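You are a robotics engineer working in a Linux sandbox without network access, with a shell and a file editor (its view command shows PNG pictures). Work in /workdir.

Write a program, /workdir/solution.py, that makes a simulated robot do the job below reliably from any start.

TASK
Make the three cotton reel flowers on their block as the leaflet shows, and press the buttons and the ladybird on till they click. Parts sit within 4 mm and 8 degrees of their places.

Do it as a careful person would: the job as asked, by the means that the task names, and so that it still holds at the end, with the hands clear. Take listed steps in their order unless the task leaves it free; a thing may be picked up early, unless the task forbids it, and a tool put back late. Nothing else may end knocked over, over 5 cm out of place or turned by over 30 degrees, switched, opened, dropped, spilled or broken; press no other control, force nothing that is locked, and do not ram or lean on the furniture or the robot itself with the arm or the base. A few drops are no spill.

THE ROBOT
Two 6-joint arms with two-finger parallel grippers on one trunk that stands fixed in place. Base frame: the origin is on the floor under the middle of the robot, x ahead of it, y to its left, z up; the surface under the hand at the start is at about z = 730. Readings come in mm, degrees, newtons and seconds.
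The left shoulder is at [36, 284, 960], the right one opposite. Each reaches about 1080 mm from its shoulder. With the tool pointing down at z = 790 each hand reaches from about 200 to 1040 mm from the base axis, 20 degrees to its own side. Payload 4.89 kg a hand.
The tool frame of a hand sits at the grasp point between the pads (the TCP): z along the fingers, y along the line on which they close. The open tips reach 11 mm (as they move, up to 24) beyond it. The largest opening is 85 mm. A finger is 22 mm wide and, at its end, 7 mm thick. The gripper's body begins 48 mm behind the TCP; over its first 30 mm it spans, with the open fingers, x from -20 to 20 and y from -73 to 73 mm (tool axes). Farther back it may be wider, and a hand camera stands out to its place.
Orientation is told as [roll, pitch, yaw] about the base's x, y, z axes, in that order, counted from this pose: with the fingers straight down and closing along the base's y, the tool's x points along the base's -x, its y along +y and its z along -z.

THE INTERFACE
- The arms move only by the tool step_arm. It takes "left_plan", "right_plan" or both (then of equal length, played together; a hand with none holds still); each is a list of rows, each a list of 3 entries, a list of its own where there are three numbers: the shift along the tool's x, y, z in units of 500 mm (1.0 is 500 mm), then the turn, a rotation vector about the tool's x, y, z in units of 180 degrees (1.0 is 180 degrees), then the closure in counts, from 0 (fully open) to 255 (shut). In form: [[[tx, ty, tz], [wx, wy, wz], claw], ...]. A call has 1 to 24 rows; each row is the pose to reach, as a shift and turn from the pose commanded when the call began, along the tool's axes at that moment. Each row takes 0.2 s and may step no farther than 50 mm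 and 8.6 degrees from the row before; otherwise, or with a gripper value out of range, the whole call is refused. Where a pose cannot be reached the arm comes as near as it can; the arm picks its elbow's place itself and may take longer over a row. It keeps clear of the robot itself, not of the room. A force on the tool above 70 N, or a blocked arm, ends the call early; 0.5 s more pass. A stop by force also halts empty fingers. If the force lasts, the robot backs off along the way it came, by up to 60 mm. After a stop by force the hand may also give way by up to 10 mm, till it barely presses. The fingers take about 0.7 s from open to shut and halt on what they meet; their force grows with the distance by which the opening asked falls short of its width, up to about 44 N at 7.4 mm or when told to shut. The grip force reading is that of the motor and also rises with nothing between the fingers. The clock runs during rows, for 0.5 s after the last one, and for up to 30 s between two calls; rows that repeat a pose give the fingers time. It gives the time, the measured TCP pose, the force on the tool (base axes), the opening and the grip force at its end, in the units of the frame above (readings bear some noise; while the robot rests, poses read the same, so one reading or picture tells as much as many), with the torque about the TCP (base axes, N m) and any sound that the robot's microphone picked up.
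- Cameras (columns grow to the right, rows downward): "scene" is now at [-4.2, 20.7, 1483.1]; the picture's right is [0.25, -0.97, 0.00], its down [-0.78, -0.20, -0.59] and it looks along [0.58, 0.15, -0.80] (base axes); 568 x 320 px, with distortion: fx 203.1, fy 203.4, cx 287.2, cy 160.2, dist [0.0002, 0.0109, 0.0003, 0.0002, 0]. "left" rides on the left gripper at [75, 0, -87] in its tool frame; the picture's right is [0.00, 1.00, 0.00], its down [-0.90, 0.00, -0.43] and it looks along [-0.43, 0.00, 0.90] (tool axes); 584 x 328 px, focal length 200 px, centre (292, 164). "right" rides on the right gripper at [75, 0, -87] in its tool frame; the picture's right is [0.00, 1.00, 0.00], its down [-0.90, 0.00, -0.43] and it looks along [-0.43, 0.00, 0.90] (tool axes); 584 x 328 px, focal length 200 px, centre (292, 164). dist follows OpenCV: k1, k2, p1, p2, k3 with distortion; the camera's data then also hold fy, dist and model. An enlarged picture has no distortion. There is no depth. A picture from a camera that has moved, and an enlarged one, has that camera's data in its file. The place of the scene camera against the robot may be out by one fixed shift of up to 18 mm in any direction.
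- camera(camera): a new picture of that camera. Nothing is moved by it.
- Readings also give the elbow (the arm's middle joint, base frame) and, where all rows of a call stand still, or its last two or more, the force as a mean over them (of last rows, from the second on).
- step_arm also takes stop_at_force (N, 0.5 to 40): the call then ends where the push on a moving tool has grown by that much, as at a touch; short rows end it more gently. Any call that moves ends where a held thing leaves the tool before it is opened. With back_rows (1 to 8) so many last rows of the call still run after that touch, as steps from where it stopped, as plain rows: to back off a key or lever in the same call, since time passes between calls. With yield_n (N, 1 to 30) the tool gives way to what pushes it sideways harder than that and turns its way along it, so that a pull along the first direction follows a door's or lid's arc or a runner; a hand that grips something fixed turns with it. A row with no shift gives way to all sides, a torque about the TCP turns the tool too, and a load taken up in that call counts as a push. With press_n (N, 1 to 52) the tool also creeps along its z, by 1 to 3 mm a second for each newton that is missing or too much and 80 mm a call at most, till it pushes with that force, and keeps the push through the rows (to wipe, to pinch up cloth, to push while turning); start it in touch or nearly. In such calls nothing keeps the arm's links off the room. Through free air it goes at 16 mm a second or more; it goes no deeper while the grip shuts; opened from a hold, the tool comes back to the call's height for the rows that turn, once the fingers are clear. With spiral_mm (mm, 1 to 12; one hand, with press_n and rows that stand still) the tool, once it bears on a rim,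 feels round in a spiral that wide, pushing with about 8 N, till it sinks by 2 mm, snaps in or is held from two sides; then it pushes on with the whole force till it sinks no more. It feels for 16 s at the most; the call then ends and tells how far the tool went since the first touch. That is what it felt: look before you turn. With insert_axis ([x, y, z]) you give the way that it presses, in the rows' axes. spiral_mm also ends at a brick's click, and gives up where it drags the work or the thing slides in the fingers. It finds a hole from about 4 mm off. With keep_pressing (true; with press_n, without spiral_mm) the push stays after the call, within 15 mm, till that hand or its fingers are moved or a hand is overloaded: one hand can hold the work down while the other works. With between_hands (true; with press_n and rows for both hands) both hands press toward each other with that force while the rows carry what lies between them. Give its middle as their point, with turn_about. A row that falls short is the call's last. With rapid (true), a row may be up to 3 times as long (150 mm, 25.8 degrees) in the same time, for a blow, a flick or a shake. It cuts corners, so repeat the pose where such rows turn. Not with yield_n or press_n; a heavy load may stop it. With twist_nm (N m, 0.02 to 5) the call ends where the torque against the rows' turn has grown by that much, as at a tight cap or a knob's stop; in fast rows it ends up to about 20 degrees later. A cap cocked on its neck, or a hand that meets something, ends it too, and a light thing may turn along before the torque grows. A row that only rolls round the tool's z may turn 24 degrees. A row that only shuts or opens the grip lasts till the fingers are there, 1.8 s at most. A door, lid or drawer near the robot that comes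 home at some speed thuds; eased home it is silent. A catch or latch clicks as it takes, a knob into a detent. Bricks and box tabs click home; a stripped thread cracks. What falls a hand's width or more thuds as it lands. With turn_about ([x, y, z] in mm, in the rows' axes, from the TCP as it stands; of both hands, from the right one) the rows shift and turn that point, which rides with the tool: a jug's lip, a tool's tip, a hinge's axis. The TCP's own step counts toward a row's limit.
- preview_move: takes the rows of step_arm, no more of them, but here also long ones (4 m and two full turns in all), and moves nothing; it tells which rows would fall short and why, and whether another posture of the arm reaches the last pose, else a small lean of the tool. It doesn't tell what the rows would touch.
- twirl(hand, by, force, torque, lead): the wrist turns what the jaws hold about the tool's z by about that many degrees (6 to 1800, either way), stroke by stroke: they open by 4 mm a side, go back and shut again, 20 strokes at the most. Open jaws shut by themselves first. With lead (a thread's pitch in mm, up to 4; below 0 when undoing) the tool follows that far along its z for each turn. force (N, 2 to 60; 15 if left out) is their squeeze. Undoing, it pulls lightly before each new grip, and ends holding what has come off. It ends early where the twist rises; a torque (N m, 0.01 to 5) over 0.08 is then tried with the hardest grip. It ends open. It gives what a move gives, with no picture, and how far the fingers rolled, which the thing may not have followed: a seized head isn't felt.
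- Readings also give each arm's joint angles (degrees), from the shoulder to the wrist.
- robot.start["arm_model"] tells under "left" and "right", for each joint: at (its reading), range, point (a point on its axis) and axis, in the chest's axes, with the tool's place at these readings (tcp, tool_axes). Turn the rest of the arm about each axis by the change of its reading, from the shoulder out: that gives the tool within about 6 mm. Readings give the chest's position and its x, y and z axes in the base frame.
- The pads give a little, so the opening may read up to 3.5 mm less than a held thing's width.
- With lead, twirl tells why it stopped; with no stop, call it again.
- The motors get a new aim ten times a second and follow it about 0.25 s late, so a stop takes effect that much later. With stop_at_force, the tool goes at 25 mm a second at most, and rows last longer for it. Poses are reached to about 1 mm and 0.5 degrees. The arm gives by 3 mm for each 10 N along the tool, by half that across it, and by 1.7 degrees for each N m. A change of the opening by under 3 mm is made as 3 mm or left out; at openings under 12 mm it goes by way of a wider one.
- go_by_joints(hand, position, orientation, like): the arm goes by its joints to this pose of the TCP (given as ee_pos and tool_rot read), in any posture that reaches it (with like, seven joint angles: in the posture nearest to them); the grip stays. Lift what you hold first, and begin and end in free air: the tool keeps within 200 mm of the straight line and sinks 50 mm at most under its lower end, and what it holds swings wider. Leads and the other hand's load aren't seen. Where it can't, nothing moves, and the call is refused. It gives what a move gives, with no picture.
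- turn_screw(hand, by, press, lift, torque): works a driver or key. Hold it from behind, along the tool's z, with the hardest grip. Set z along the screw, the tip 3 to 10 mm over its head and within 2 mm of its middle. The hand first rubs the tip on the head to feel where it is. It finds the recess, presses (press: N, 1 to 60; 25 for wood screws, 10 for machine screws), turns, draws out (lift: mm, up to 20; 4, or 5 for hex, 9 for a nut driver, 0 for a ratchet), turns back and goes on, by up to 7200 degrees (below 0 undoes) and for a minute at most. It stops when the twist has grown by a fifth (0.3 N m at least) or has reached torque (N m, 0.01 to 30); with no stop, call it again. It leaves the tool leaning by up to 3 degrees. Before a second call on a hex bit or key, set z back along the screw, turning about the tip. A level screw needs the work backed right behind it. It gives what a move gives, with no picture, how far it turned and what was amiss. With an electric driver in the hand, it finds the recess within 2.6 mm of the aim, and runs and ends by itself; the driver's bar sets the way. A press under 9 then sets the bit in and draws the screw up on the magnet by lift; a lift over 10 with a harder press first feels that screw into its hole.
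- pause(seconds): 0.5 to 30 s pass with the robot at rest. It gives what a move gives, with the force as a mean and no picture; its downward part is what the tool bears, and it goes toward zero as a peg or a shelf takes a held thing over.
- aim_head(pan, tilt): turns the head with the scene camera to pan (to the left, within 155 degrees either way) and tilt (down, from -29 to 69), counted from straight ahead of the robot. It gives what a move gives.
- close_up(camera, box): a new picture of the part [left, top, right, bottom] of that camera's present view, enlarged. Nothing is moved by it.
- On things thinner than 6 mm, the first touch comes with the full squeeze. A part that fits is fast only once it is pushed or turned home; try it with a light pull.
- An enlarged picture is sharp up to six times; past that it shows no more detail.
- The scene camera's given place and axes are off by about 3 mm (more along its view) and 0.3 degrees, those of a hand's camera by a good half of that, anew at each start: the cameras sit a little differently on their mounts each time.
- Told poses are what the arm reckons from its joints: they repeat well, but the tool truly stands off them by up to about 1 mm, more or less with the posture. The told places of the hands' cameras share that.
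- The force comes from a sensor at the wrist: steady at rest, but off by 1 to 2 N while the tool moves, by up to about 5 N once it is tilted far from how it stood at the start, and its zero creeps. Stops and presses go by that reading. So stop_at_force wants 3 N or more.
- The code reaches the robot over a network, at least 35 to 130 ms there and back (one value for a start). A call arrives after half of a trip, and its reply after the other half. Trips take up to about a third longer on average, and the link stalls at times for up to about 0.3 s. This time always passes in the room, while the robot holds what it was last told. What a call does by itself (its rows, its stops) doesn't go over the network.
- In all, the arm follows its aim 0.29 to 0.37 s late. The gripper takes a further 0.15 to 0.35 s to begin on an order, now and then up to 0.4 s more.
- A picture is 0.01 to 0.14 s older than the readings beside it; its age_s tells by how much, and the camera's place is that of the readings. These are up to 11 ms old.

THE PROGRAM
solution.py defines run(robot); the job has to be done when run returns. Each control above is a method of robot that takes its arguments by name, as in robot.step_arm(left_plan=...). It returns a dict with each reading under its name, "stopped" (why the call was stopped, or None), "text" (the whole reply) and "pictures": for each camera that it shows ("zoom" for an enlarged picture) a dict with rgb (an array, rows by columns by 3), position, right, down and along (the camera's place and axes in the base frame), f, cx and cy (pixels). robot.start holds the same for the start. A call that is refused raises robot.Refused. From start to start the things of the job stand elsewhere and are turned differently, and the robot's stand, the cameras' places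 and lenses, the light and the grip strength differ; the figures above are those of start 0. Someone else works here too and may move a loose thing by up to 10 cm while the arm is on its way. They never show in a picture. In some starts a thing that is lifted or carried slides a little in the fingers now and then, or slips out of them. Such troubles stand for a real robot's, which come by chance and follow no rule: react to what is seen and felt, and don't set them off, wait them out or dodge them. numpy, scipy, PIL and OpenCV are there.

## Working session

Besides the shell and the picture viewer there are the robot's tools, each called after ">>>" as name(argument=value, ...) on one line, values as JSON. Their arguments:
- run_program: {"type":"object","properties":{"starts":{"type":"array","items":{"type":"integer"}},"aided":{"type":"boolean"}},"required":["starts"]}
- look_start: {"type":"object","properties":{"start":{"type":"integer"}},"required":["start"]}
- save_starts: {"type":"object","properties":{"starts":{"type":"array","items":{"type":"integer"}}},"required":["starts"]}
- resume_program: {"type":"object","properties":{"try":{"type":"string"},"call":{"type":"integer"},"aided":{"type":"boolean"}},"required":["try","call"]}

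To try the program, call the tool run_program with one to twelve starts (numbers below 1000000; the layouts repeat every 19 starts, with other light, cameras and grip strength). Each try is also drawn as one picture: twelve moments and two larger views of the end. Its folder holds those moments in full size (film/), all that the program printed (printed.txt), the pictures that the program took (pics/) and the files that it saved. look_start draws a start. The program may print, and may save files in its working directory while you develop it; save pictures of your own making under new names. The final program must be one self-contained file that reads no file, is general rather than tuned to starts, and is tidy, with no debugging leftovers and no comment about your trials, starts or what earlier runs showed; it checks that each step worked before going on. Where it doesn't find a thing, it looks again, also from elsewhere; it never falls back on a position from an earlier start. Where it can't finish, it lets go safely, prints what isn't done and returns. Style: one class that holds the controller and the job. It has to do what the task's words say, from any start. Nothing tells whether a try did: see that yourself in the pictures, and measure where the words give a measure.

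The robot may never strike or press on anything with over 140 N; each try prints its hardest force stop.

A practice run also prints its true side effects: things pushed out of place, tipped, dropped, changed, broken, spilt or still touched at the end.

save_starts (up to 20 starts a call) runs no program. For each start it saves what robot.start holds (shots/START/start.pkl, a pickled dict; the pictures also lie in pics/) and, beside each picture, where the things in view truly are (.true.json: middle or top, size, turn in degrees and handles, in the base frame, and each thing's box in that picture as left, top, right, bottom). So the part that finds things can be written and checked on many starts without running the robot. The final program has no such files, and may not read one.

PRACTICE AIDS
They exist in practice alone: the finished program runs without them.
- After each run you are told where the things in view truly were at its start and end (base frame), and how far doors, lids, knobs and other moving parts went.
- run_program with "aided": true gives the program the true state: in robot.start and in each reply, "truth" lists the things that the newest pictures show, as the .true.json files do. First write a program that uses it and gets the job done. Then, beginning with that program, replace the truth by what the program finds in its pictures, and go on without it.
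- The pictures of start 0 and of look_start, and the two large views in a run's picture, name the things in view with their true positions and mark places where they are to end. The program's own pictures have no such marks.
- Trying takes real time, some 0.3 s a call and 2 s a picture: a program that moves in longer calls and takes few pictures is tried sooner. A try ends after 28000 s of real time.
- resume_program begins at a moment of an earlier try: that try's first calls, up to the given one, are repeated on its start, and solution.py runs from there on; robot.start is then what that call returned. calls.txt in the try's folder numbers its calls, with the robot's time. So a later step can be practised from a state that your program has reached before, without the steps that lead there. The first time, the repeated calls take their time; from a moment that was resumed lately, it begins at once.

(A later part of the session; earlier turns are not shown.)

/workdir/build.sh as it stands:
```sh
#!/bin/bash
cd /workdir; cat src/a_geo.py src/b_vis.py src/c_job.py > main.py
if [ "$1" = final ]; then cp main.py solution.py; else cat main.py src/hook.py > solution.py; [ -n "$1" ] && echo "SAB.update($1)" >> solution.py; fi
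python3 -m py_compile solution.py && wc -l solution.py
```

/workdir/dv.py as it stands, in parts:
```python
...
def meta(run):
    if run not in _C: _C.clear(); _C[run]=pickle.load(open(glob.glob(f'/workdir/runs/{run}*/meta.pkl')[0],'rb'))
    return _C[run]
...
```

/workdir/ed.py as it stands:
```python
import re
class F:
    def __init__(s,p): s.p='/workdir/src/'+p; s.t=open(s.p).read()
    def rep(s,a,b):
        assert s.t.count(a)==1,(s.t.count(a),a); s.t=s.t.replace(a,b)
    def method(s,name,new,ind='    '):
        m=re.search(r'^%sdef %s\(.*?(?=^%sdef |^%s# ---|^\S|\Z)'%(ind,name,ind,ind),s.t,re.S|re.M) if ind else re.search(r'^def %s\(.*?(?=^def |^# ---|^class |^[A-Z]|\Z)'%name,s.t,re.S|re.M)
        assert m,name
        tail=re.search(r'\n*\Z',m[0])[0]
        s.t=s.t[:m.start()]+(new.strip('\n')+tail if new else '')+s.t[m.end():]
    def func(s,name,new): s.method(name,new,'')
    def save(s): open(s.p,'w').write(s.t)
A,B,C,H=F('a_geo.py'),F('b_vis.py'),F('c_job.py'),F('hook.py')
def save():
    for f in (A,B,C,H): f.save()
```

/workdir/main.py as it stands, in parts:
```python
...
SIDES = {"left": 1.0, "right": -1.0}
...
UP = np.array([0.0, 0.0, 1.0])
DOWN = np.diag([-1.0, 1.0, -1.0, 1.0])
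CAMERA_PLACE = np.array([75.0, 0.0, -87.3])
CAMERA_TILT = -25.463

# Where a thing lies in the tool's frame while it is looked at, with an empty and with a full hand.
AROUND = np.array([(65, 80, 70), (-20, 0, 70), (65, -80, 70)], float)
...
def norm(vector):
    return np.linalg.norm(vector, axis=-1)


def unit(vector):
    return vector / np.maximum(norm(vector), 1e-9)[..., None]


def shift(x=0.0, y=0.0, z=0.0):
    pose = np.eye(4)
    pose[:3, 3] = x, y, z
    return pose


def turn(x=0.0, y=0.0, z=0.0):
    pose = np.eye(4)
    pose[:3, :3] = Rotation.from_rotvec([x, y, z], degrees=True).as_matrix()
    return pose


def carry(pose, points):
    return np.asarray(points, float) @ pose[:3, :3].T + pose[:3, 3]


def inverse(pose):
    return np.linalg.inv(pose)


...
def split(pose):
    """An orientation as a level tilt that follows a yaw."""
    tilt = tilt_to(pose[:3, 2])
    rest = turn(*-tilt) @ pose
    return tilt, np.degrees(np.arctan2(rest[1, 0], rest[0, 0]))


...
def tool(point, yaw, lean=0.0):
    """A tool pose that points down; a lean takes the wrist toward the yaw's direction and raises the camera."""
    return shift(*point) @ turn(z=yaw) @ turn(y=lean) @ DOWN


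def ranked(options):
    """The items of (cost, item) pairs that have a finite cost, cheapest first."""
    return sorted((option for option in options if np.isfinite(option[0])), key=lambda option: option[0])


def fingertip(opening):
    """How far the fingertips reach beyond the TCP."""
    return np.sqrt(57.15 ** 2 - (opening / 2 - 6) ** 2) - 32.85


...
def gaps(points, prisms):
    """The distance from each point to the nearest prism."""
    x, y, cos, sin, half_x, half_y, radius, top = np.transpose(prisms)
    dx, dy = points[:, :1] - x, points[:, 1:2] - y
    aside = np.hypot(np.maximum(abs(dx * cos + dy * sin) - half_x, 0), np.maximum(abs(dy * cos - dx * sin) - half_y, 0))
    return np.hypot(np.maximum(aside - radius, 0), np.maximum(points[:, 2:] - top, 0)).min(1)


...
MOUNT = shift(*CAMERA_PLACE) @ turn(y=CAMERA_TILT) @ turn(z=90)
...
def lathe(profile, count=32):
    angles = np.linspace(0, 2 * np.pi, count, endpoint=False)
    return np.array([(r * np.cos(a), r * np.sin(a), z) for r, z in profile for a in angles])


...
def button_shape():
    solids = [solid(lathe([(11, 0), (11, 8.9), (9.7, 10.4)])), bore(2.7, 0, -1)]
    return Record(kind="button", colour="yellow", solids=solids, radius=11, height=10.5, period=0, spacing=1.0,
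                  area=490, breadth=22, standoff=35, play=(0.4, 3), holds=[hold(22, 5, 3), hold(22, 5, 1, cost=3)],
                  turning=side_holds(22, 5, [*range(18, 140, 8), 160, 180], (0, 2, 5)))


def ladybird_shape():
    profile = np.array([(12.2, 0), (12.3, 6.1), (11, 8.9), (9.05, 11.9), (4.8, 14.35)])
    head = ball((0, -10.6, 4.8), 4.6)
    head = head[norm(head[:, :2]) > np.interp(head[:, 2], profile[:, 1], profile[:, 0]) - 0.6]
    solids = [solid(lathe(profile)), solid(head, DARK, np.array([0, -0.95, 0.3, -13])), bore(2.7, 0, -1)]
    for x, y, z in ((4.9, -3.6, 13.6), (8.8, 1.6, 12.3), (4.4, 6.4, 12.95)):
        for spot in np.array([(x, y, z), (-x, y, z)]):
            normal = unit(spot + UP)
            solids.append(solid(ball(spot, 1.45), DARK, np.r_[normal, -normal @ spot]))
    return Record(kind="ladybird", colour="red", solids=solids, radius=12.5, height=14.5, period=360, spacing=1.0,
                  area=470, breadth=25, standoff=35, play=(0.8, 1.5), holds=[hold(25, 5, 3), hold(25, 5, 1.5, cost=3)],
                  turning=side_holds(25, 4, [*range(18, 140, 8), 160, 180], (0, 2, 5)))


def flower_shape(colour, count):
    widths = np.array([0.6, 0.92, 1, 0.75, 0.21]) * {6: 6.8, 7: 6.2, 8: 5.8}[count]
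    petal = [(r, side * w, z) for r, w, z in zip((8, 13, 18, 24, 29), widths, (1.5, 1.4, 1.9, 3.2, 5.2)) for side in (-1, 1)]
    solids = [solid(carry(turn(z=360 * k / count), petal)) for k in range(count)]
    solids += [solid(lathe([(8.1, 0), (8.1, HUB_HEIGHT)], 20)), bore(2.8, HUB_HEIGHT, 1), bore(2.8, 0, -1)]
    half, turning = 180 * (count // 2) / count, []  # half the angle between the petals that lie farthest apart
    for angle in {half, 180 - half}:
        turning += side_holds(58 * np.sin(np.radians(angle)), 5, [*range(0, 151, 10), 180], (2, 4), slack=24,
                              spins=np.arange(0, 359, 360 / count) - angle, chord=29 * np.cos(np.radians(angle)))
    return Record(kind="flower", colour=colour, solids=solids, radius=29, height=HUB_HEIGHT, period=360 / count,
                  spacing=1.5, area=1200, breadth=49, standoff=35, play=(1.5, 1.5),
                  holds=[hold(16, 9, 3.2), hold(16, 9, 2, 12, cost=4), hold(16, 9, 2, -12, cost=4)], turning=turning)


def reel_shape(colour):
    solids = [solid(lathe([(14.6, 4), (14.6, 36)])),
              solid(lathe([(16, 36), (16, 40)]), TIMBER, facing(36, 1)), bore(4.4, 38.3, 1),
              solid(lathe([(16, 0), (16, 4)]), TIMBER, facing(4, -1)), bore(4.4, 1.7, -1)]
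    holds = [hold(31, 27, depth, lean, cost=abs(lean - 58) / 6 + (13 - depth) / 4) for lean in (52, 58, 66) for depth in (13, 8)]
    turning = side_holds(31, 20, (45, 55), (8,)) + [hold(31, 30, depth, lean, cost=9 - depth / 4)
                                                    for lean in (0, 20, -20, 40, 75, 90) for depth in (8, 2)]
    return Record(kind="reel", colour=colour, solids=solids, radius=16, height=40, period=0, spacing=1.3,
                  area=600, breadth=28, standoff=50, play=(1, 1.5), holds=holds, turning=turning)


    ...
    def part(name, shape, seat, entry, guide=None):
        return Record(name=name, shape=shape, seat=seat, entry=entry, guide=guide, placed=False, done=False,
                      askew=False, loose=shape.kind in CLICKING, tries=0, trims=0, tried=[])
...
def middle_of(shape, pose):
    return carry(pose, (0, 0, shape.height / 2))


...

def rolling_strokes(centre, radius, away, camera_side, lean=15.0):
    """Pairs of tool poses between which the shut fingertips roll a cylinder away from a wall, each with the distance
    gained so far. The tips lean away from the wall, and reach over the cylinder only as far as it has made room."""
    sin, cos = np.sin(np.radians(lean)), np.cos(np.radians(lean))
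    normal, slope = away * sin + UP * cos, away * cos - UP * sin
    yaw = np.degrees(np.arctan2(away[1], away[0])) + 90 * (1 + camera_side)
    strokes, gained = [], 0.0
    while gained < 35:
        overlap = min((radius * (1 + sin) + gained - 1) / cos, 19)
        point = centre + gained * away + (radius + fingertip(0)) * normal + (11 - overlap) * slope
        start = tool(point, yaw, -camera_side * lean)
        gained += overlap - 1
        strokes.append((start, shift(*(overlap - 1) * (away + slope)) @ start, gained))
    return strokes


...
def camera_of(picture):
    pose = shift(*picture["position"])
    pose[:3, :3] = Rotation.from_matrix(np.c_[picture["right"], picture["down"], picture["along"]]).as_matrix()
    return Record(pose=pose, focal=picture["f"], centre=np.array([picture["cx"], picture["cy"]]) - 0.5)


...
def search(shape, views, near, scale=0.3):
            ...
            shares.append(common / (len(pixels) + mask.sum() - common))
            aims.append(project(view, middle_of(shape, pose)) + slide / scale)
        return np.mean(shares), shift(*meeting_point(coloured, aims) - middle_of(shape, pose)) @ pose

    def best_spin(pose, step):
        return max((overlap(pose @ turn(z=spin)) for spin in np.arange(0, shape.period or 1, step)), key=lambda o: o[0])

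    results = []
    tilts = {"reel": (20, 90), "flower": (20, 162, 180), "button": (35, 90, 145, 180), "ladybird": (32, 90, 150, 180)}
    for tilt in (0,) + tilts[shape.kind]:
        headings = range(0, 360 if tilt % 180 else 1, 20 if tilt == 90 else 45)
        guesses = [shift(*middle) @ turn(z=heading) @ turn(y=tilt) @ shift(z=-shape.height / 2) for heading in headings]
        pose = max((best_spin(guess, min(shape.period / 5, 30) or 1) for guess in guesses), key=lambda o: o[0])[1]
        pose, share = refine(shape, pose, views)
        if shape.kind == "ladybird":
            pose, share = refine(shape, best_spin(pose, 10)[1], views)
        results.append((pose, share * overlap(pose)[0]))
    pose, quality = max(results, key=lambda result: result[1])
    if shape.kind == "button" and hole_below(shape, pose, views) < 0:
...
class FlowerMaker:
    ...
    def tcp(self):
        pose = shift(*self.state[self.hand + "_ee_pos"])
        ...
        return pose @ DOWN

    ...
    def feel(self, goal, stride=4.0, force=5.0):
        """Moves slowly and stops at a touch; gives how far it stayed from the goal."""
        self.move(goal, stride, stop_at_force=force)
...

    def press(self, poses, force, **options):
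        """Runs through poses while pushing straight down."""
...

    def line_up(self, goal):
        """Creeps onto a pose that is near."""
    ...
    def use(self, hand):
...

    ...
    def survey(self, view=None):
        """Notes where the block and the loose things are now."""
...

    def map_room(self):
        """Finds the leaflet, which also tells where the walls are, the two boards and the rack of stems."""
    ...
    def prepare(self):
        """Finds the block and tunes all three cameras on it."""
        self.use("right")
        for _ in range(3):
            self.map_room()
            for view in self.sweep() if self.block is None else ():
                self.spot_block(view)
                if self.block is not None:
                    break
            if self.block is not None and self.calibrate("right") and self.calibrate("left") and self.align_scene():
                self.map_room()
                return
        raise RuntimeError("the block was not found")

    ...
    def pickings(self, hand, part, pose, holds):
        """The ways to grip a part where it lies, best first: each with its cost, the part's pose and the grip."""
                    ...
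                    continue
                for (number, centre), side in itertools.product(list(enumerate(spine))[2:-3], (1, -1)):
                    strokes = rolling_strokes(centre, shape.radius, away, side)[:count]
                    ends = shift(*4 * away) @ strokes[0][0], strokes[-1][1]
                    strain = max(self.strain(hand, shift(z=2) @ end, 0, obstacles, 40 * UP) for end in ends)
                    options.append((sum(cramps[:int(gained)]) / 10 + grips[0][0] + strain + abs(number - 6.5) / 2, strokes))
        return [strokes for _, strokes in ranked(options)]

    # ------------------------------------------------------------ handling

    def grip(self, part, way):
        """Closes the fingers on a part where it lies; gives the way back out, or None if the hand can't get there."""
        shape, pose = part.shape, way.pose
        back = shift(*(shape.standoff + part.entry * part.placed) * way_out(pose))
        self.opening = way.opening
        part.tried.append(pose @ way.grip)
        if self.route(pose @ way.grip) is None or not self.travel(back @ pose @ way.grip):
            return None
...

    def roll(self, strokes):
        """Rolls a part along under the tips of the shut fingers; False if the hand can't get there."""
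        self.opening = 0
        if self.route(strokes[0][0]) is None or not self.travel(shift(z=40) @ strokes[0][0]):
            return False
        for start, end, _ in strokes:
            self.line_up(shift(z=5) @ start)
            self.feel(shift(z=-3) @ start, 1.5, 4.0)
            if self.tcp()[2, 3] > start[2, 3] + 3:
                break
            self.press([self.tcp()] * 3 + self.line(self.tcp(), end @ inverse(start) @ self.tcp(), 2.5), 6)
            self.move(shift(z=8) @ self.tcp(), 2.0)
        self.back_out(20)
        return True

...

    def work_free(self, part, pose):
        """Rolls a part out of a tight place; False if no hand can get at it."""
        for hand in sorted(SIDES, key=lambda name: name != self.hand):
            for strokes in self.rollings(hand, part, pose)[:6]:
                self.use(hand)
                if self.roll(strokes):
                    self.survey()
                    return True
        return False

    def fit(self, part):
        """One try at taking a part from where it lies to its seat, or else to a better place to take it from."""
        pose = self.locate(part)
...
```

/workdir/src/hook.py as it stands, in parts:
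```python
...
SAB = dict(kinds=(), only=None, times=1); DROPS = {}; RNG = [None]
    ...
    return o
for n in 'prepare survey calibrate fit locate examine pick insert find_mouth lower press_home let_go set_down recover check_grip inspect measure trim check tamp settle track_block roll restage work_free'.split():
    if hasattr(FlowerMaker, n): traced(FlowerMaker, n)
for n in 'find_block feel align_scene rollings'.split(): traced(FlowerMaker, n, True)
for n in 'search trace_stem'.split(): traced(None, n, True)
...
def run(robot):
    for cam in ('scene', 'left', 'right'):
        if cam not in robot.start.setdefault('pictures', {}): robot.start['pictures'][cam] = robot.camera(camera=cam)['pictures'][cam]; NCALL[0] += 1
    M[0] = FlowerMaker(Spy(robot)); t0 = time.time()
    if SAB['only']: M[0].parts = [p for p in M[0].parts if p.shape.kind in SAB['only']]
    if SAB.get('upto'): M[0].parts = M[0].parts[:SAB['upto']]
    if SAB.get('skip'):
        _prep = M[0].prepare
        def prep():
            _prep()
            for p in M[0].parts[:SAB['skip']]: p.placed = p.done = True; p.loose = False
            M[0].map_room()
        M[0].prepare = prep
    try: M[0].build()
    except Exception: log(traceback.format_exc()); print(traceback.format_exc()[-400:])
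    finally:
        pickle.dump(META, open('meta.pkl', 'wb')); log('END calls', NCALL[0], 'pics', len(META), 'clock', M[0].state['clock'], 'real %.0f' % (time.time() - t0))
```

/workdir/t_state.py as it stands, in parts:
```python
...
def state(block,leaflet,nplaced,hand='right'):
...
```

View /workdir/pics/m.png

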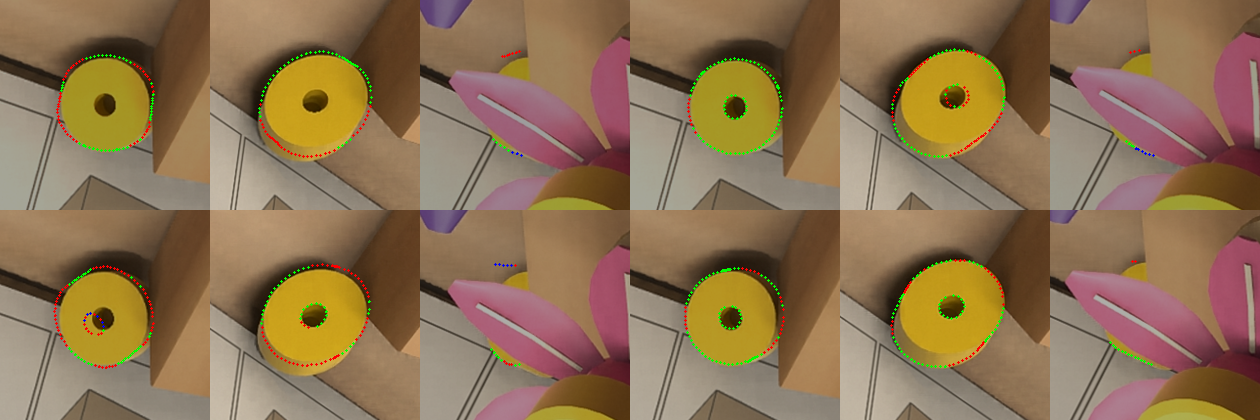

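```bash
cd /workdir && cp main.py main_old.py && python3 - <<'E'
from ed import *
B.rep('''    tilts = {"reel": (20, 90), "flower": (20, 162, 180), "button": (35, 90, 145, 180), "ladybird": (32, 90, 150, 180)}
    for tilt in (0,) + tilts[shape.kind]:
''','''    for tilt in shape.tilts:
''')
A.rep('''area=490, breadth=22, standoff=35, play=(0.4, 3), holds''','''tilts=(0, 30, 60, 90, 120, 150, 180), area=490, breadth=22, standoff=35, play=(0.4, 3),
                  holds''')
A.rep('''area=470, breadth=25, standoff=35, play=(0.8, 1.5), holds''','''tilts=(0, 32, 90, 120, 150, 180), area=470, breadth=25, standoff=35, play=(0.8, 1.5),
                  holds''')
A.rep('''spacing=1.5, area=1200,''','''spacing=1.5, tilts=(0, 20, 50, 130, 162, 180), area=1200,''')
A.rep('''area=600, breadth=28,''','''tilts=(0, 20, 90), area=600, breadth=28,''')
A.func('rolling_strokes','''
def pulling_face(away):
    """The normal and the downhill direction of the ends of shut fingers that lean the way they are to pull."""
    sin, cos = np.sin(np.radians(PULL_LEAN)), np.cos(np.radians(PULL_LEAN))
    return away * sin + UP * cos, away * cos - UP * sin


def fingertips_on(point, away, camera_side, overlap):
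    """The tool pose that lays the ends of the shut fingers on a point and reaches so far over it."""
    normal, slope = pulling_face(away)
    yaw = np.degrees(np.arctan2(away[1], away[0])) + 90 * (1 + camera_side)
    return tool(point + fingertip(0) * normal + (11 - overlap) * slope, yaw, -camera_side * PULL_LEAN)


def rolling_strokes(centre, radius, away, camera_side):
    """Pairs of tool poses between which the shut fingertips roll a cylinder away from a wall, each with the distance
    gained so far. The tips reach over the cylinder only as far as it has made room."""
    normal, slope = pulling_face(away)
    strokes, gained = [], 0.0
    while gained < 35:
        overlap = min((radius * (1 + normal @ away) + gained - 1) / normal[2], 19)
        start = fingertips_on(centre + gained * away + radius * normal, away, camera_side, overlap)
        gained += overlap - 1
        strokes.append((start, shift(*(overlap - 1) * (away + slope)) @ start, gained))
    return strokes
''')
A.rep('''CAMERA_TILT = -25.463
''','''CAMERA_TILT = -25.463
PULL_LEAN = 18.0
''')
C.rep('''    # ------------------------------------------------------------ handling
''','''    def draggings(self, hand, part, pose):
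        """The strokes with which a hand can drag a part by its top to where it has more room, best first."""
        shape, obstacles, options = part.shape, self.obstacles(), []
        points = carry(pose, np.vstack([piece.points for piece in shape.solids]))
        foot = np.r_[middle_of(shape, pose)[:2], points[:, 2].min()]
        for away in lathe([(1, 0)], 16) if shape.kind != "stem" else ():
            room = gaps(foot + np.outer(range(46), away), obstacles[obstacles[:, 7] > foot[2] + 4])
            touch = points[(points @ pulling_face(away)[0]).argmax()]
            for far, side, overlap in itertools.product((15, 30, 45), (1, -1), (19, 12, 6)):
                if room[:far].min() > min(room[0], shape.radius) - 2:
                    start = fingertips_on(touch, away, side, overlap)
                    ends = start, shift(*far * away) @ start
                    strain = max(self.strain(hand, shift(z=2) @ end, 0, obstacles, 40 * UP) for end in ends)
                    options.append((strain + (far - overlap - 3 * min(room[far], 60)) / 10, [(*ends, far)]))
        return [strokes for _, strokes in ranked(options)]

    # ------------------------------------------------------------ handling
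''')
C.rep('''    def roll(self, strokes):
        """Rolls a part along under''','''    def pull(self, strokes):
        """Rolls or drags a part along under''')
C.method('work_free','''
    def work_free(self, part, pose):
        """Rolls or drags a part out of a tight place; False if no hand can get at it."""
        for plans, hand in itertools.product((self.rollings, self.draggings), sorted(SIDES, key=self.hand.__ne__)):
            for strokes in plans(hand, part, pose)[:6]:
                self.use(hand)
                if self.pull(strokes):
                    part.tried.clear()
                    self.survey()
                    return True
        return False
''')
C.rep('''        for _ in range(3):
            if any(means(part, pose) for means in (self.fetch, self.restage, self.work_free)):
''','''        stubborn = sum(norm(old[:3, 3] - middle_of(part.shape, pose)) < 35 for old in part.tried) >= 3
        for _ in range(3):
            if any(means(part, pose) for means in [self.work_free] * stubborn + [self.fetch, self.restage, self.work_free]):
''')
H.rep('track_block roll restage','track_block pull restage'); H.rep('align_scene rollings','align_scene rollings draggings')
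save()
E
./build.sh && python3 - <<'E'
from t_state import *
cases=[((479.9,178.4,-167.2),(634,148.5),11,shift(545.7,169.6,776.8)@turn(y=180)),
 ((479.9,178.4,-167.2),(634,148.5),11,shift(620.3,157.8,742.1)@turn(z=30)@turn(y=130)@shift(z=-5.25)),
 ((496,138,-141),(684,150),8,shift(530.7,149.3,766)@turn(z=15))]
for b,l,n,P in cases:
    M=state(b,l,n); p=M.part
    for h in SIDES:
        t=time.time(); D=M.draggings(h,p,P); print(p.name,h,len(D),'%.1fs'%(time.time()-t))
        for (a,e,far), in D[:3]:
            Q=e@inverse(a)@P; print('    ',far,carry(inverse(M.block),middle_of(p.shape,P)),'->',carry(inverse(M.block),middle_of(p.shape,Q)),[len(M.pickings(hh,p,Q,p.shape.holds+p.shape.turning)) for hh in SIDES])
E
python3 t_cmp.py main.py button 035_start67 035_start59 035_start66 2>&1 | tail -8;  python3 t_cmp.py main_old.py button 035_start67 035_start59 035_start66 2>&1 | tail -8
```

```text
1920 solution.py
button on the purple flower left 6 0.4s
     45 [-62.2  23.2   5.1] -> [-52.2  67.    5.1] [563, 575]
     45 [-62.2  23.2   5.1] -> [-52.2  67.    5.1] [563, 575]
     30 [-62.2  23.2   5.1] -> [-55.6  52.4   5.1] [399, 384]
button on the purple flower right 6 0.3s
     45 [-62.2  23.2   5.1] -> [-52.2  67.    5.1] [563, 575]
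     45 [-62.2  23.2   5.1] -> [-52.2  67.    5.1] [563, 575]
     30 [-62.2  23.2   5.1] -> [-55.6  52.4   5.1] [399, 384]
button on the purple flower left 0 0.1s
button on the purple flower right 0 0.1s
purple flower left 12 0.1s
     45 [-34.1  13.1   5.6] -> [-21.3  56.2   5.6] [135, 147]
     45 [-34.1  13.1   5.6] -> [-21.3  56.2   5.6] [135, 147]
     45 [-34.1  13.1   5.6] -> [-21.3  56.2   5.6] [135, 147]
purple flower right 12 0.2s
     45 [-34.1  13.1   5.6] -> [-21.3  56.2   5.6] [135, 147]
     45 [-34.1  13.1   5.6] -> [-21.3  56.2   5.6] [135, 147]
     45 [-34.1  13.1   5.6] -> [-21.3  56.2   5.6] [135, 147]
start67 button on the  351 q 0.62 [-0.2 -2.9  2.2] tilt 24.7/129
main.py 19 mean q,e,dt [0.79 0.9  7.22] median [0.81 0.81 1.38]
start67 button on the  351 q 0.58 [-1.3 -3.   2.9] tilt 12.5/129
main_old.py 19 mean q,e,dt [0.79 0.94 7.84] median [0.81 0.81 1.38]
```

```bash
cd /workdir && python3 - <<'E'
from ed import *
C.method('draggings','''
    def draggings(self, hand, part, pose):
        """The strokes with which a hand can drag a part by its top to where it has more room, best first."""
        shape, obstacles, options = part.shape, self.obstacles(), []
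        points = carry(pose, np.vstack([piece.points for piece in shape.solids]))
        foot = np.r_[middle_of(shape, pose)[:2], points[:, 2].min()]
        for away, far in itertools.product(lathe([(1, 0)], 16), () if shape.kind == "stem" else (10, 18, 30, 45)):
            room = gaps(foot + np.outer(range(far), away), obstacles[obstacles[:, 7] > foot[2] + 4])
            touch, slide = points[(points @ pulling_face(away)[0]).argmax()], shift(*far * away)
            starts = [(overlap, fingertips_on(touch, away, side, overlap)) for overlap in (19, 12, 6) for side in (1, -1)]
            starts = ranked((max(self.strain(hand, shift(z=2) @ end, 0, obstacles, 40 * UP) for end in (start, slide @ start))
                             - overlap / 4, start) for overlap, start in starts)
            if starts and room.min() > min(room[0], shape.radius) - 2:
                fall = gaps(carry(slide, [foot + 3 * away]), obstacles)[0]
                for cost, _ in self.pickings(hand, part, slide @ pose, shape.holds + shape.turning)[:1]:
                    options += [(cost + more + far / 10 + 8 * (fall > 1.5), [(start, slide @ start, far)]) for more, start in starts[:2]]
        return [strokes for _, strokes in ranked(options)]
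''')
save()
E
./build.sh && python3 - <<'E'
from t_state import *
cases=[((479.9,178.4,-167.2),(634,148.5),11,shift(545.7,169.6,776.8)@turn(y=180)),
 ((479.9,178.4,-167.2),(634,148.5),11,shift(620.3,157.8,742.1)@turn(z=30)@turn(y=130)@shift(z=-5.25)),
 ((496,138,-141),(684,150),8,shift(530.7,149.3,766)@turn(z=15)),
 ((496,138,-141),(684,150),8,shift(400,250,730.4)@turn(z=15))]
for b,l,n,P in cases:
    M=state(b,l,n); p=M.part
    for h in ['right']:
        t=time.time(); D=M.draggings(h,p,P); print(p.name,h,len(D),'%.1fs'%(time.time()-t))
        for (a,e,far), in D[:5]:
            Q=e@inverse(a)@P; print('    ',far,carry(inverse(M.block),middle_of(p.shape,P)),'->',carry(inverse(M.block),middle_of(p.shape,Q)),[len(M.pickings(hh,p,Q,p.shape.holds+p.shape.turning)) for hh in SIDES])
E
grep -n "> fit purple flower\|SABOTAGE purple" runs/036_start46/log.txt | head -4; grep -n "> fit button on the purple" runs/035_start67/log.txt | head -4
```

```text
1921 solution.py
button on the purple flower right 8 12.9s
     18 [-62.2  23.2   5.1] -> [-58.2  40.7   5.1] [150, 135]
     18 [-62.2  23.2   5.1] -> [-58.2  40.7   5.1] [150, 135]
     10 [-62.2  23.2   5.1] -> [-60.   32.9   5.1] [23, 16]
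     30 [-62.2  23.2   5.1] -> [-55.6  52.4   5.1] [399, 384]
     10 [-62.2  23.2   5.1] -> [-60.   32.9   5.1] [23, 16]
button on the purple flower right 0 0.3s
purple flower right 6 3.3s
     30 [-34.1  13.1   5.6] -> [-25.6  41.8   5.6] [56, 54]
     30 [-34.1  13.1   5.6] -> [-25.6  41.8   5.6] [56, 54]
     45 [-34.1  13.1   5.6] -> [-21.3  56.2   5.6] [135, 147]
     45 [-34.1  13.1   5.6] -> [-21.3  56.2   5.6] [135, 147]
     18 [-34.1  13.1   5.6] -> [-29.   30.3   5.6] [2, 2]
purple flower right 124 103.9s
     10 [   4.1 -147.5  -30. ] -> [  -5.8 -148.5  -30. ] [476, 435]
     10 [   4.1 -147.5  -30. ] -> [  14.1 -146.4  -30. ] [478, 443]
     10 [   4.1 -147.5  -30. ] -> [  -4.7 -152.2  -30. ] [481, 440]
     10 [   4.1 -147.5  -30. ] -> [  12.9 -142.7  -30. ] [478, 442]
     10 [   4.1 -147.5  -30. ] -> [  -5.5 -144.6  -30. ] [475, 433]
233:> fit purple flower #358 right
250:      !! SABOTAGE purple flower row 1 of 7 [490.2, 224.1, 980.4]
258:> fit purple flower #399 right
296:> fit purple flower #437 left
778:> fit button on the purple flower #1068 right
802:> fit button on the purple flower #1110 right
821:> fit button on the purple flower #1141 right
853:> fit button on the purple flower #1161 right
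```

```bash
cd /workdir && cat > mkres.py <<'E'
# prints the calibration of an earlier run, for resumes: mkres.py RUN CALL
import sys; run,call=sys.argv[1],int(sys.argv[2]); sys.argv=sys.argv[:1]
exec(open('/workdir/dv.py').read())
M=[m for m in meta(run) if m['call']<=call]; o=dict(mounts={},casts={})
for m in M:
    c=m['cam']; o['casts'][c]=np.broadcast_to(m['cast'],2).round(4).tolist(); p=camera_of(m['pic']).pose
    if c=='scene': o['shift']=(m['pose']-p)[:3,3].round(3).tolist()
    else:
        p[:3,3]=m['tcp'][:3,3]-p[:3,:3]@inverse(MOUNT)[:3,3]; o['mounts'][c]=(inverse(p)@m['pose']).round(7).tolist(); o['hand']=c
o['block']=M[-1]['block'].round(7).tolist(); print('state=%r'%o)
E
python3 - <<'E'
from ed import *
H.rep('''    if SAB.get('skip'):
''','''    if SAB.get('state'):
        def prep():
            m, s = M[0], SAB['state']; m.mounts = {k: np.array(v) for k, v in s['mounts'].items()}; m.casts = {k: np.float32(v) for k, v in s['casts'].items()}
            m.scene_shift = np.array(s['shift']); m.block = np.array(s['block']); m.table = m.block[2, 3] - 36; m.doubt = 0; m.hand = s['hand']
            for p in m.parts[:SAB['skip']]: p.placed = p.done = True; p.loose = False
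            m.map_room()
        M[0].prepare = prep
    elif SAB.get('skip'):
''')
save()
E
./build.sh "$(python3 mkres.py 036_start46 399), only=('stem','flower'), skip=4, upto=5"; sed -n '395,403p' runs/036_start46/calls.txt | cut -c1-120
```

```text
395 564.8 s step_arm
396 564.9 s close_up
397 565.0 s close_up
398 565.0 s close_up
399 565.1 s close_up
400 565.8 s close_up
401 565.9 s close_up
402 565.9 s close_up
403 566.0 s close_upTraceback (most recent call last):
  File "/workdir/mkres.py", line 4, in <module>
    M=[m for m in meta(run) if m['call']<=call]; o=dict(mounts={},casts={})
                  ~~~~^^^^^
  File "<string>", line 6, in meta
IndexError: list index out of range
  File "solution.py", line 1929
    SAB.update(, only=('stem','flower'), skip=4, upto=5)
               ^
SyntaxError: invalid syntax
```

>>> resume_program(try="036_start46", call=399, aided=true)

```text
start 46: the program crashed; ended at 565 s after 0 calls; force stops 0; side effects: none; picture: runs/037_start46/film.png
truly, at the start (base frame, mm): flower block middle [496.0, 138.0, 751.0], turned -141.0 degrees; short green stem middle [635.0, 372.0, 801.0], turned 90.0 degrees; pink cotton reel middle [424.0, 547.0, 754.0], turned 49.0 degrees; pink tin flower middle [622.0, -227.0, 744.0], turned 10.0 degrees; long green stem middle [635.0, 488.0, 828.0], turned 90.0 degrees; purple cotton reel middle [572.0, 512.0, 758.0], turned -110.0 degrees; purple tin flower middle [527.0, -144.0, 744.0], turned 32.0 degrees; medium green stem middle [635.0, 430.0, 814.0], turned 90.0 degrees; orange cotton reel middle [382.0, 364.0, 754.0], turned 156.0 degrees; orange tin flower middle [545.0, -57.0, 744.0], turned 88.0 degrees; yellow button middle [486.0, -31.0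, 743.0], turned -105.0 degrees; yellow button middle [705.0, -91.0, 735.0], turned -72.0 degrees; yellow button middle [420.0, -226.0, 743.0], turned 100.0 degrees; wooden ladybird middle [403.0, -49.0, 745.0], turned 146.0 degrees; flower leaflet middle [776.0, 150.0, 863.0], turned -90.0 degrees; petal board middle [540.0, -130.0, 734.0], turned -90.0 degrees
truly, at the end (base frame, mm): flower block middle [496.0, 138.0, 751.0], turned -141.0 degrees; short green stem middle [560.0, 190.0, 799.0], turned 40.0 degrees; pink cotton reel middle [424.0, 547.0, 754.0], turned 49.0 degrees; pink tin flower middle [560.0, 190.0, 843.0], turned 39.0 degrees; long green stem middle [496.0, 138.0, 826.0], turned 70.0 degrees; purple cotton reel middle [572.0, 512.0, 758.0], turned -110.0 degrees; purple tin flower middle [531.0, 149.0, 772.0], turned 60.0 degrees; medium green stem middle [432.0, 86.0, 812.0], turned 70.0 degrees; orange cotton reel middle [382.0, 363.0, 754.0], turned 156.0 degrees; orange tin flower middle [545.0, -57.0, 744.0], turned 88.0 degrees; yellow button middle [486.0, -31.0, 743.0], turned -105.0 degrees; yellow button middle [705.0, -91.0, 735.0], turned -72.0 degrees; yellow button middle [420.0, -226.0, 743.0], turned 100.0 degrees; wooden ladybird middle [403.0, -49.0, 745.0], turned 146.0 degrees
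Traceback (most recent call last):
  File "solution.py", line 1929
    SAB.update(, only=('stem','flower'), skip=4, upto=5)
               ^
SyntaxError: invalid syntax
```

```bash
cd /workdir && sed -i 's/run,call=/RUN,call=/; s/meta(run)/meta(RUN)/' mkres.py && ./build.sh "$(python3 mkres.py 036_start46 399), only=('stem','flower'), skip=4, upto=5"
```

```text
1929 solution.py
```

>>> resume_program(try="036_start46", call=399, aided=true)

```text
start 46: the program ran to its end; ended at 1495 s after 643 calls; force stops 0; side effects: none; picture: runs/038_start46/film.png
truly, at the start (base frame, mm): flower block middle [496.0, 138.0, 751.0], turned -141.0 degrees; short green stem middle [635.0, 372.0, 801.0], turned 90.0 degrees; pink cotton reel middle [424.0, 547.0, 754.0], turned 49.0 degrees; pink tin flower middle [622.0, -227.0, 744.0], turned 10.0 degrees; long green stem middle [635.0, 488.0, 828.0], turned 90.0 degrees; purple cotton reel middle [572.0, 512.0, 758.0], turned -110.0 degrees; purple tin flower middle [527.0, -144.0, 744.0], turned 32.0 degrees; medium green stem middle [635.0, 430.0, 814.0], turned 90.0 degrees; orange cotton reel middle [382.0, 364.0, 754.0], turned 156.0 degrees; orange tin flower middle [545.0, -57.0, 744.0], turned 88.0 degrees; yellow button middle [486.0, -31.0, 743.0], turned -105.0 degrees; yellow button middle [705.0, -91.0, 735.0], turned -72.0 degrees; yellow button middle [420.0, -226.0, 743.0], turned 100.0 degrees; wooden ladybird middle [403.0, -49.0, 745.0], turned 146.0 degrees; flower leaflet middle [776.0, 150.0, 863.0], turned -90.0 degrees; petal board middle [540.0, -130.0, 734.0], turned -90.0 degrees
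truly, at the end (base frame, mm): flower block middle [496.0, 138.0, 751.0], turned -141.0 degrees; short green stem middle [560.0, 190.0, 799.0], turned 40.0 degrees; pink cotton reel middle [424.0, 547.0, 754.0], turned 49.0 degrees; pink tin flower middle [560.0, 190.0, 843.0], turned 39.0 degrees; long green stem middle [496.0, 138.0, 826.0], turned 70.0 degrees; purple cotton reel middle [572.0, 512.0, 758.0], turned -110.0 degrees; purple tin flower middle [532.0, 140.0, 772.0], turned 65.0 degrees; medium green stem middle [432.0, 86.0, 812.0], turned 70.0 degrees; orange cotton reel middle [382.0, 363.0, 754.0], turned 156.0 degrees; orange tin flower middle [545.0, -57.0, 744.0], turned 88.0 degrees; yellow button middle [486.0, -31.0, 743.0], turned -105.0 degrees; yellow button middle [705.0, -91.0, 735.0], turned -72.0 degrees; yellow button middle [420.0, -226.0, 743.0], turned 100.0 degrees; wooden ladybird middle [403.0, -49.0, 745.0], turned 146.0 degrees
Not done: purple flower
```

```bash
cd /workdir && grep -v "^ *= \|block <P\|things\|> survey" runs/038_start46/log.txt | cut -c1-190 | head -50; ./build.sh "$(python3 mkres.py 035_start67 1110), skip=11"
```

```text
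> fit purple flower #7 right
  > locate purple flower #7 right
    > examine flower [567.5 509.  752.1] #11 right
      - search flower (view view view) [567.5 509.  752.1] = (<T [573.8 514.4 736.9] t51.5 y-150.4> 0.03)
    > examine flower [543.2 145.3 788.1] #27 left
      - search flower (view view view) [543.2 145.3 788.1] = (<P [530.8 149.2 765.7] t0.3 y-30.0> 0.69)
      - search flower (view view view) [530.8 149.2 771.7] = (<P [530.9 149.3 765.7] t0.4 y15.0> 0.73)
      ~ refine flower [16, 17, 18] by [ 0. -0. -0.] [-0. -0.  0.] share 0.96 err [-0.1  0.3 -0.3] tilt 0.0/0 yaw -0.0
  > restage purple flower <P [530.9 149.3 765.7] t0.0 y15.0> #52 left
  > work_free purple flower <P [530.9 149.3 765.7] t0.0 y15.0> #52 left
    - rollings left purple flower <P [530.9 149.3 765.7] t0.0 y15.0> = [0]
    - rollings right purple flower <P [530.9 149.3 765.7] t0.0 y15.0> = [0]
    - draggings left purple flower <P [530.9 149.3 765.7] t0.0 y15.0> = [8]
    > pull [1] #52 left
      #58 {'stop_at_force': 4.0} [537.7, 130.6, 798.9] F [0.4, -1.4, 0.6] op 0.0 stopped in row 7 (left hand): the force on the tool changed by as much as was asked; the c []
      - feel <T [537.7 130.2 795.9] t18.0 y-67.5> 1.50 4.00 = 3.01
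      #59 {'press_n': 6, 'insert_axis': [np.float64(-0.31399245596740494), np.float64(-0.0016570592174349752), np.float64(0.9494240315845746)]} [544.9, 113.7, 790.3] F [0.6, -0.3, 3.5] op 0.
      - feel <T [544.7 113.6 817.8] t18.3 y-67.5> 5.00 10.00 = 0.62
> fit purple flower #67 left
  > locate purple flower #67 left
    > examine flower [567.5 509.  752.1] #71 left
      - search flower (view view view) [567.5 509.  752.1] = (<T [575.3 510.2 737.7] t48.8 y139.0> 0.04)
    > examine flower [524.9 152.6 780.1] #84 left
      - search flower (view view view) [524.9 152.6 780.1] = (<P [531.1 148.2 765.5] t0.1 y-29.8> 0.69)
      ~ refine flower [35, 36, 37] by [0. 0. 0.] [ 0.  0. -0.] share 0.94 err [ 0.1  0.2 -0.5] tilt 0.0/0 yaw 0.1
  > restage purple flower <P [531.1 148.2 765.5] t0.0 y-29.9> #101 left
  > work_free purple flower <P [531.1 148.2 765.5] t0.0 y-29.9> #101 left
    - rollings left purple flower <P [531.1 148.2 765.5] t0.0 y-29.9> = [0]
    - rollings right purple flower <P [531.1 148.2 765.5] t0.0 y-29.9> = [0]
    - draggings left purple flower <P [531.1 148.2 765.5] t0.0 y-29.9> = [8]
    > pull [1] #101 left
      #108 {'stop_at_force': 4.0} [539.3, 129.0, 798.7] F [0.5, -1.4, 1.1] op 0.0 stopped in row 7 (left hand): the force on the tool changed by as much as was asked; the c []
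      - feel <T [539.  129.5 795.8] t18.0 y-67.5> 1.50 4.00 = 2.97
      #109 {'press_n': 6, 'insert_axis': [np.float64(-0.3123349185122325), np.float64(-0.0016580131683365529), np.float64(0.9499706046348437)]} [546.1, 113.0, 790.2] F [0.6, 0.6, 5.4] op 0.0
      - feel <T [545.8 112.5 816.7] t18.2 y-67.5> 5.00 10.00 = 0.36
> fit purple flower #117 left
  > locate purple flower #117 left
    > examine flower [567.4 508.8 752.1] #121 left
      - search flower (view view view) [567.4 508.8 752.1] = (<T [579.1 511.  733.3] t48.7 y148.9> 0.03)
      - search flower (view view view) [574.6 511.9 729.4] = (<T [569.9 510.6 740.6] t48.6 y16.2> 0.04)
    > examine flower [527.2 134.9 780.1] #152 right
      - search flower (view view view) [527.2 134.9 780.1] = (<P [531.2 147.4 765.6] t0.2 y14.9> 0.68)
      ~ refine flower [59, 60, 61] by [ 0. -0.  0.] [-0. -0.  0.] share 0.91 err [-0.8  0.5 -0.4] tilt 0.0/0 yaw -0.1
  > restage purple flower <P [531.2 147.5 765.6] t0.0 y14.9> #167 right
  > work_free purple flower <P [531.2 147.5 765.6] t0.0 y14.9> #167 right
    - rollings right purple flower <P [531.2 147.5 765.6] t0.0 y14.9> = [0]
    - rollings left purple flower <P [531.2 147.5 765.6] t0.0 y14.9> = [0]
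    - draggings right purple flower <P [531.2 147.5 765.6] t0.0 y14.9> = [8]
    > pull [1] #167 right
      #177 {'stop_at_force': 4.0} [537.7, 127.8, 799.1] F [1.0, 0.2, 1.5] op 0.0 stopped in row 7 (right hand): the force on the tool changed by as much as was asked; the  []
1929 solution.py
```

```bash
cd /workdir && python3 - <<'E'
from ed import *
C.rep('''touch, slide = points[(points @ pulling_face(away)[0]).argmax()], shift(*far * away)''','''touch, slide = points[(points @ (UP + away / 20)).argmax()], shift(*far * away)''')
C.rep('''self.press([self.tcp()] * 3 + self.line''','''self.press([self.tcp()] * 6 + self.line''')
A.func('pulling_face','')
A.func('fingertips_on','''
def fingertips_on(point, away, camera_side, overlap):
    """The tool pose that lays the ends of the shut fingers on a point and reaches so far over it. They lean the way
    they are to pull, with the camera ahead or behind."""
    yaw = np.degrees(np.arctan2(away[1], away[0])) + 90 * (1 + camera_side)
    return tool(point, yaw, -camera_side * PULL_LEAN) @ shift(x=camera_side * (11 - overlap), z=-fingertip(0))
''')
A.rep('''    normal, slope = pulling_face(away)
    strokes, gained = [], 0.0
    while gained < 35:
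        overlap = min((radius * (1 + normal @ away) + gained - 1) / normal[2], 19)
''','''    sin, cos = np.sin(np.radians(PULL_LEAN)), np.cos(np.radians(PULL_LEAN))
    normal, slope = away * sin + UP * cos, away * cos - UP * sin
    strokes, gained = [], 0.0
    while gained < 35:
        overlap = min((radius * (1 + sin) + gained - 1) / cos, 19)
''')
save()
E
./build.sh "$(python3 mkres.py 036_start46 399), only=('stem','flower'), skip=4, upto=5"; python3 - <<'E'
from t_state import *
a=unit(np.array([1,2,0.])); s,c=np.sin(np.radians(18)),np.cos(np.radians(18))
for side in (1,-1): print(fingertips_on(np.zeros(3),a,side,19)[:3,3], fingertip(0)*(a*s+UP*c)-8*(a*c-UP*s))
for b,l,n,P in [((479.9,178.4,-167.2),(634,148.5),11,shift(545.7,169.6,776.8)@turn(y=180)),((496,138,-141),(684,150),8,shift(530.7,149.3,766)@turn(z=15))]:
    M=state(b,l,n); p=M.part
    if n==8: M.parts[0].placed=False
    D=M.draggings('left',p,P); print(len(D),[d[0][2] for d in D])
E
```

```text
1924 solution.py
[-0.1 -0.2 25.3] [-0.1 -0.2 25.3]
[-0.1 -0.2 25.3] [-0.1 -0.2 25.3]
8 [18, 18, 30, 10, 30, 10, 45, 45]
6 [30, 30, 45, 45, 18, 18]
```

>>> resume_program(try="036_start46", call=399, aided=true)

```text
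start 46: the program ran to its end; ended at 1541 s after 679 calls; force stops 0; side effects: none; picture: runs/039_start46/film.png
truly, at the start (base frame, mm): flower block middle [496.0, 138.0, 751.0], turned -141.0 degrees; short green stem middle [635.0, 372.0, 801.0], turned 90.0 degrees; pink cotton reel middle [424.0, 547.0, 754.0], turned 49.0 degrees; pink tin flower middle [622.0, -227.0, 744.0], turned 10.0 degrees; long green stem middle [635.0, 488.0, 828.0], turned 90.0 degrees; purple cotton reel middle [572.0, 512.0, 758.0], turned -110.0 degrees; purple tin flower middle [527.0, -144.0, 744.0], turned 32.0 degrees; medium green stem middle [635.0, 430.0, 814.0], turned 90.0 degrees; orange cotton reel middle [382.0, 364.0, 754.0], turned 156.0 degrees; orange tin flower middle [545.0, -57.0, 744.0], turned 88.0 degrees; yellow button middle [486.0, -31.0, 743.0], turned -105.0 degrees; yellow button middle [705.0, -91.0, 735.0], turned -72.0 degrees; yellow button middle [420.0, -226.0, 743.0], turned 100.0 degrees; wooden ladybird middle [403.0, -49.0, 745.0], turned 146.0 degrees; flower leaflet middle [776.0, 150.0, 863.0], turned -90.0 degrees; petal board middle [540.0, -130.0, 734.0], turned -90.0 degrees
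truly, at the end (base frame, mm): flower block middle [496.0, 138.0, 751.0], turned -141.0 degrees; short green stem middle [560.0, 190.0, 799.0], turned 40.0 degrees; pink cotton reel middle [424.0, 547.0, 754.0], turned 49.0 degrees; pink tin flower middle [560.0, 190.0, 843.0], turned 39.0 degrees; long green stem middle [496.0, 138.0, 826.0], turned 70.0 degrees; purple cotton reel middle [572.0, 512.0, 758.0], turned -110.0 degrees; purple tin flower middle [531.0, 144.0, 772.0], turned 62.0 degrees; medium green stem middle [432.0, 86.0, 812.0], turned 70.0 degrees; orange cotton reel middle [382.0, 363.0, 754.0], turned 156.0 degrees; orange tin flower middle [545.0, -57.0, 744.0], turned 88.0 degrees; yellow button middle [486.0, -31.0, 743.0], turned -105.0 degrees; yellow button middle [705.0, -91.0, 735.0], turned -72.0 degrees; yellow button middle [420.0, -226.0, 743.0], turned 100.0 degrees; wooden ladybird middle [403.0, -49.0, 745.0], turned 146.0 degrees
Not done: purple flower
```

```bash
cd /workdir && grep -v "^ *= \|block <P\|things\|> survey\|rollings\|- search" runs/039_start46/log.txt | sed "s/'insert_axis': \[[^]]*\]//" | cut -c1-160 | head -36; ./build.sh "$(python3 mkres.py 035_start67 1110), skip=11"
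```

```text
> fit purple flower #7 right
  > locate purple flower #7 right
    > examine flower [567.5 509.  752.1] #11 right
    > examine flower [542.7 145.3 788.1] #36 left
      ~ refine flower [19, 20, 21] by [ 0.  0. -0.] [-0. -0. -0.] share 0.91 err [-0.1  0.2 -0.3] tilt 0.0/0 yaw 0.0
  > restage purple flower <P [530.9 149.2 765.7] t0.0 y15.0> #61 left
  > work_free purple flower <P [530.9 149.2 765.7] t0.0 y15.0> #61 left
    - draggings left purple flower <P [530.9 149.2 765.7] t0.0 y15.0> = [8]
    > pull [1] #61 left
      #71 {'stop_at_force': 4.0} [537.0, 130.5, 799.0] F [0.9, -1.3, 0.9] op 0.0 stopped in row 6 (left hand): the force on the tool changed by as much as was a
      - feel <T [537.7 130.2 796. ] t18.0 y-67.5> 1.50 4.00 = 3.10
      #72 {'press_n': 6, } [544.3, 114.2, 790.6] F [1.2, -0.6, 1.4] op 0.0  []
      - feel <T [543.8 113.9 817.5] t18.1 y-67.4> 5.00 10.00 = 0.22
> fit purple flower #80 left
  > locate purple flower #80 left
    > examine flower [567.4 508.9 752.1] #84 left
    > examine flower [527.2 135.9 780.1] #115 right
      ~ refine flower [43, 44, 45] by [ 0. -0.  0.] [-0. -0.  0.] share 0.76 err [ 0.2  0.6 -0. ] tilt 0.0/0 yaw 0.2
  > restage purple flower <P [531.2 148.6 766. ] t0.0 y14.2> #130 right
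  > work_free purple flower <P [531.2 148.6 766. ] t0.0 y14.2> #130 right
    - draggings right purple flower <P [531.2 148.6 766. ] t0.0 y14.2> = [8]
    > pull [1] #130 right
      #140 {'stop_at_force': 4.0} [537.7, 129.0, 798.9] F [1.9, 0.4, 1.2] op 0.0 stopped in row 7 (right hand): the force on the tool changed by as much as was 
      - feel <T [537.9 129.5 796.2] t18.0 y112.5> 1.50 4.00 = 2.72
      #141 {'press_n': 6, } [544.9, 113.1, 790.6] F [1.1, 2.2, 5.4] op 0.0  []
      - feel <T [544.6 112.9 816.2] t18.0 y112.4> 5.00 10.00 = 0.49
> fit purple flower #150 right
  > locate purple flower #150 right
    > examine flower [567.4 508.9 752.1] #154 right
    > examine flower [525.8 149.8 780.1] #176 left
      ~ refine flower [65, 66, 67] by [0. 0. 0.] [ 0.  0. -0.] share 0.93 err [-0.1  0.3 -0.5] tilt 0.0/0 yaw 0.4
  > restage purple flower <P [530.9 147.3 765.5] t0.0 y-30.6> #193 left
  > work_free purple flower <P [530.9 147.3 765.5] t0.0 y-30.6> #193 left
    - draggings left purple flower <P [530.9 147.3 765.5] t0.0 y-30.6> = [8]
    > pull [1] #193 left
      #203 {'stop_at_force': 4.0} [538.6, 129.0, 798.8] F [1.1, -1.3, 0.8] op 0.0 stopped in row 6 (left hand): the force on the tool changed by as much as was 
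1924 solution.py
```

```bash
cd /workdir && python3 - <<'E'
from ed import *
A.rep('PULL_LEAN = 18.0\n','')
A.func('fingertips_on','''
def fingertips_on(point, away, camera_side, lean, overlap=22.0):
    """The tool pose that lays the ends of the shut fingers on a point and reaches so far over it. They lean the way
    they are to pull, with the camera ahead or behind."""
    yaw = np.degrees(np.arctan2(away[1], away[0])) + 90 * (1 + camera_side)
    return tool(point, yaw, -camera_side * lean) @ shift(x=camera_side * (11 - overlap), z=-fingertip(0))
''')
A.rep('def rolling_strokes(centre, radius, away, camera_side):','def rolling_strokes(centre, radius, away, camera_side, lean=15.0):')
A.rep('np.sin(np.radians(PULL_LEAN)), np.cos(np.radians(PULL_LEAN))','np.sin(np.radians(lean)), np.cos(np.radians(lean))')
A.rep('away, camera_side, overlap)\n        gained','away, camera_side, lean, overlap)\n        gained')
C.method('draggings','''
    def draggings(self, hand, part, pose):
        """The strokes with which a hand can drag a flat part by its top to where it has more room, best first."""
        shape, obstacles, options = part.shape, self.obstacles(), []
        if shape.height > 2 * shape.radius:
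            return []
        points = carry(pose, np.vstack([piece.points for piece in shape.solids]))
        foot = np.r_[middle_of(shape, pose)[:2], points[:, 2].min()]
        for away, far in itertools.product(lathe([(1, 0)], 16), (18, 30, 45)):
            room = gaps(foot + np.outer(range(far), away), obstacles[obstacles[:, 7] > foot[2] + 4])
            touch, slide = foot + max(shape.radius - shape.height, 0) * away, shift(*far * away)
            touch[2] = points[(points[:, 2] - 3 * norm((points - touch)[:, :2])).argmax(), 2]
            starts = [fingertips_on(touch, away, side, lean) for lean in (30, 45, 60) for side in (1, -1)]
            starts = ranked((max(self.strain(hand, shift(z=3) @ end, 0, obstacles, 40 * UP) for end in (start, slide @ start)), start)
                            for start in starts)
            if starts and room.min() > min(room[0], shape.radius) - 2:
                falls = gaps(carry(slide, [foot + 3 * away]), obstacles)[0] > 1.5
                for cost, _ in self.pickings(hand, part, slide @ pose, shape.holds + shape.turning)[:1]:
                    options += [(cost + more + far / 10 + 8 * falls, [(start, slide @ start, far)]) for more, start in starts[:2]]
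        return [strokes for _, strokes in ranked(options)]
''')
C.rep('''            self.line_up(shift(z=5) @ start)
            self.feel(shift(z=-3) @ start, 1.5, 4.0)
            if self.tcp()[2, 3] > start[2, 3] + 3:
                break
            self.press([self.tcp()] * 6''','''            self.feel(shift(z=5) @ start)
            self.feel(shift(z=-6) @ start, 1.5, 4.0)
            if self.tcp()[2, 3] > start[2, 3] + 4:
                break
            self.press([self.tcp()] * 4''')
C.rep('''            self.feel(shift(z=5) @ start)
''','''            self.line_up(shift(z=6) @ start)
''')
save()
E
./build.sh "$(python3 mkres.py 036_start46 399), only=('stem','flower'), skip=4, upto=5, kinds=('none',)"; python3 - <<'E'
from t_state import *
for b,l,n,P in [((479.9,178.4,-167.2),(634,148.5),11,shift(545.7,169.6,776.8)@turn(y=180)),((496,138,-141),(684,150),8,shift(530.7,149.3,766)@turn(z=15))]:
    M=state(b,l,n); p=M.part
    D=M.draggings('left',p,P); print(len(D),[(d[0][2],round(norm(split(d[0][0]@DOWN)[0]))) for d in D])
E
```

```text
1926 solution.py
0 []
16 [(30, 60), (30, 45), (30, 60), (45, 60), (45, 45), (30, 45), (30, 45), (30, 45), (45, 60), (18, 60), (18, 45), (45, 45), (45, 30), (18, 45), (45, 30), (18, 45)]
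```

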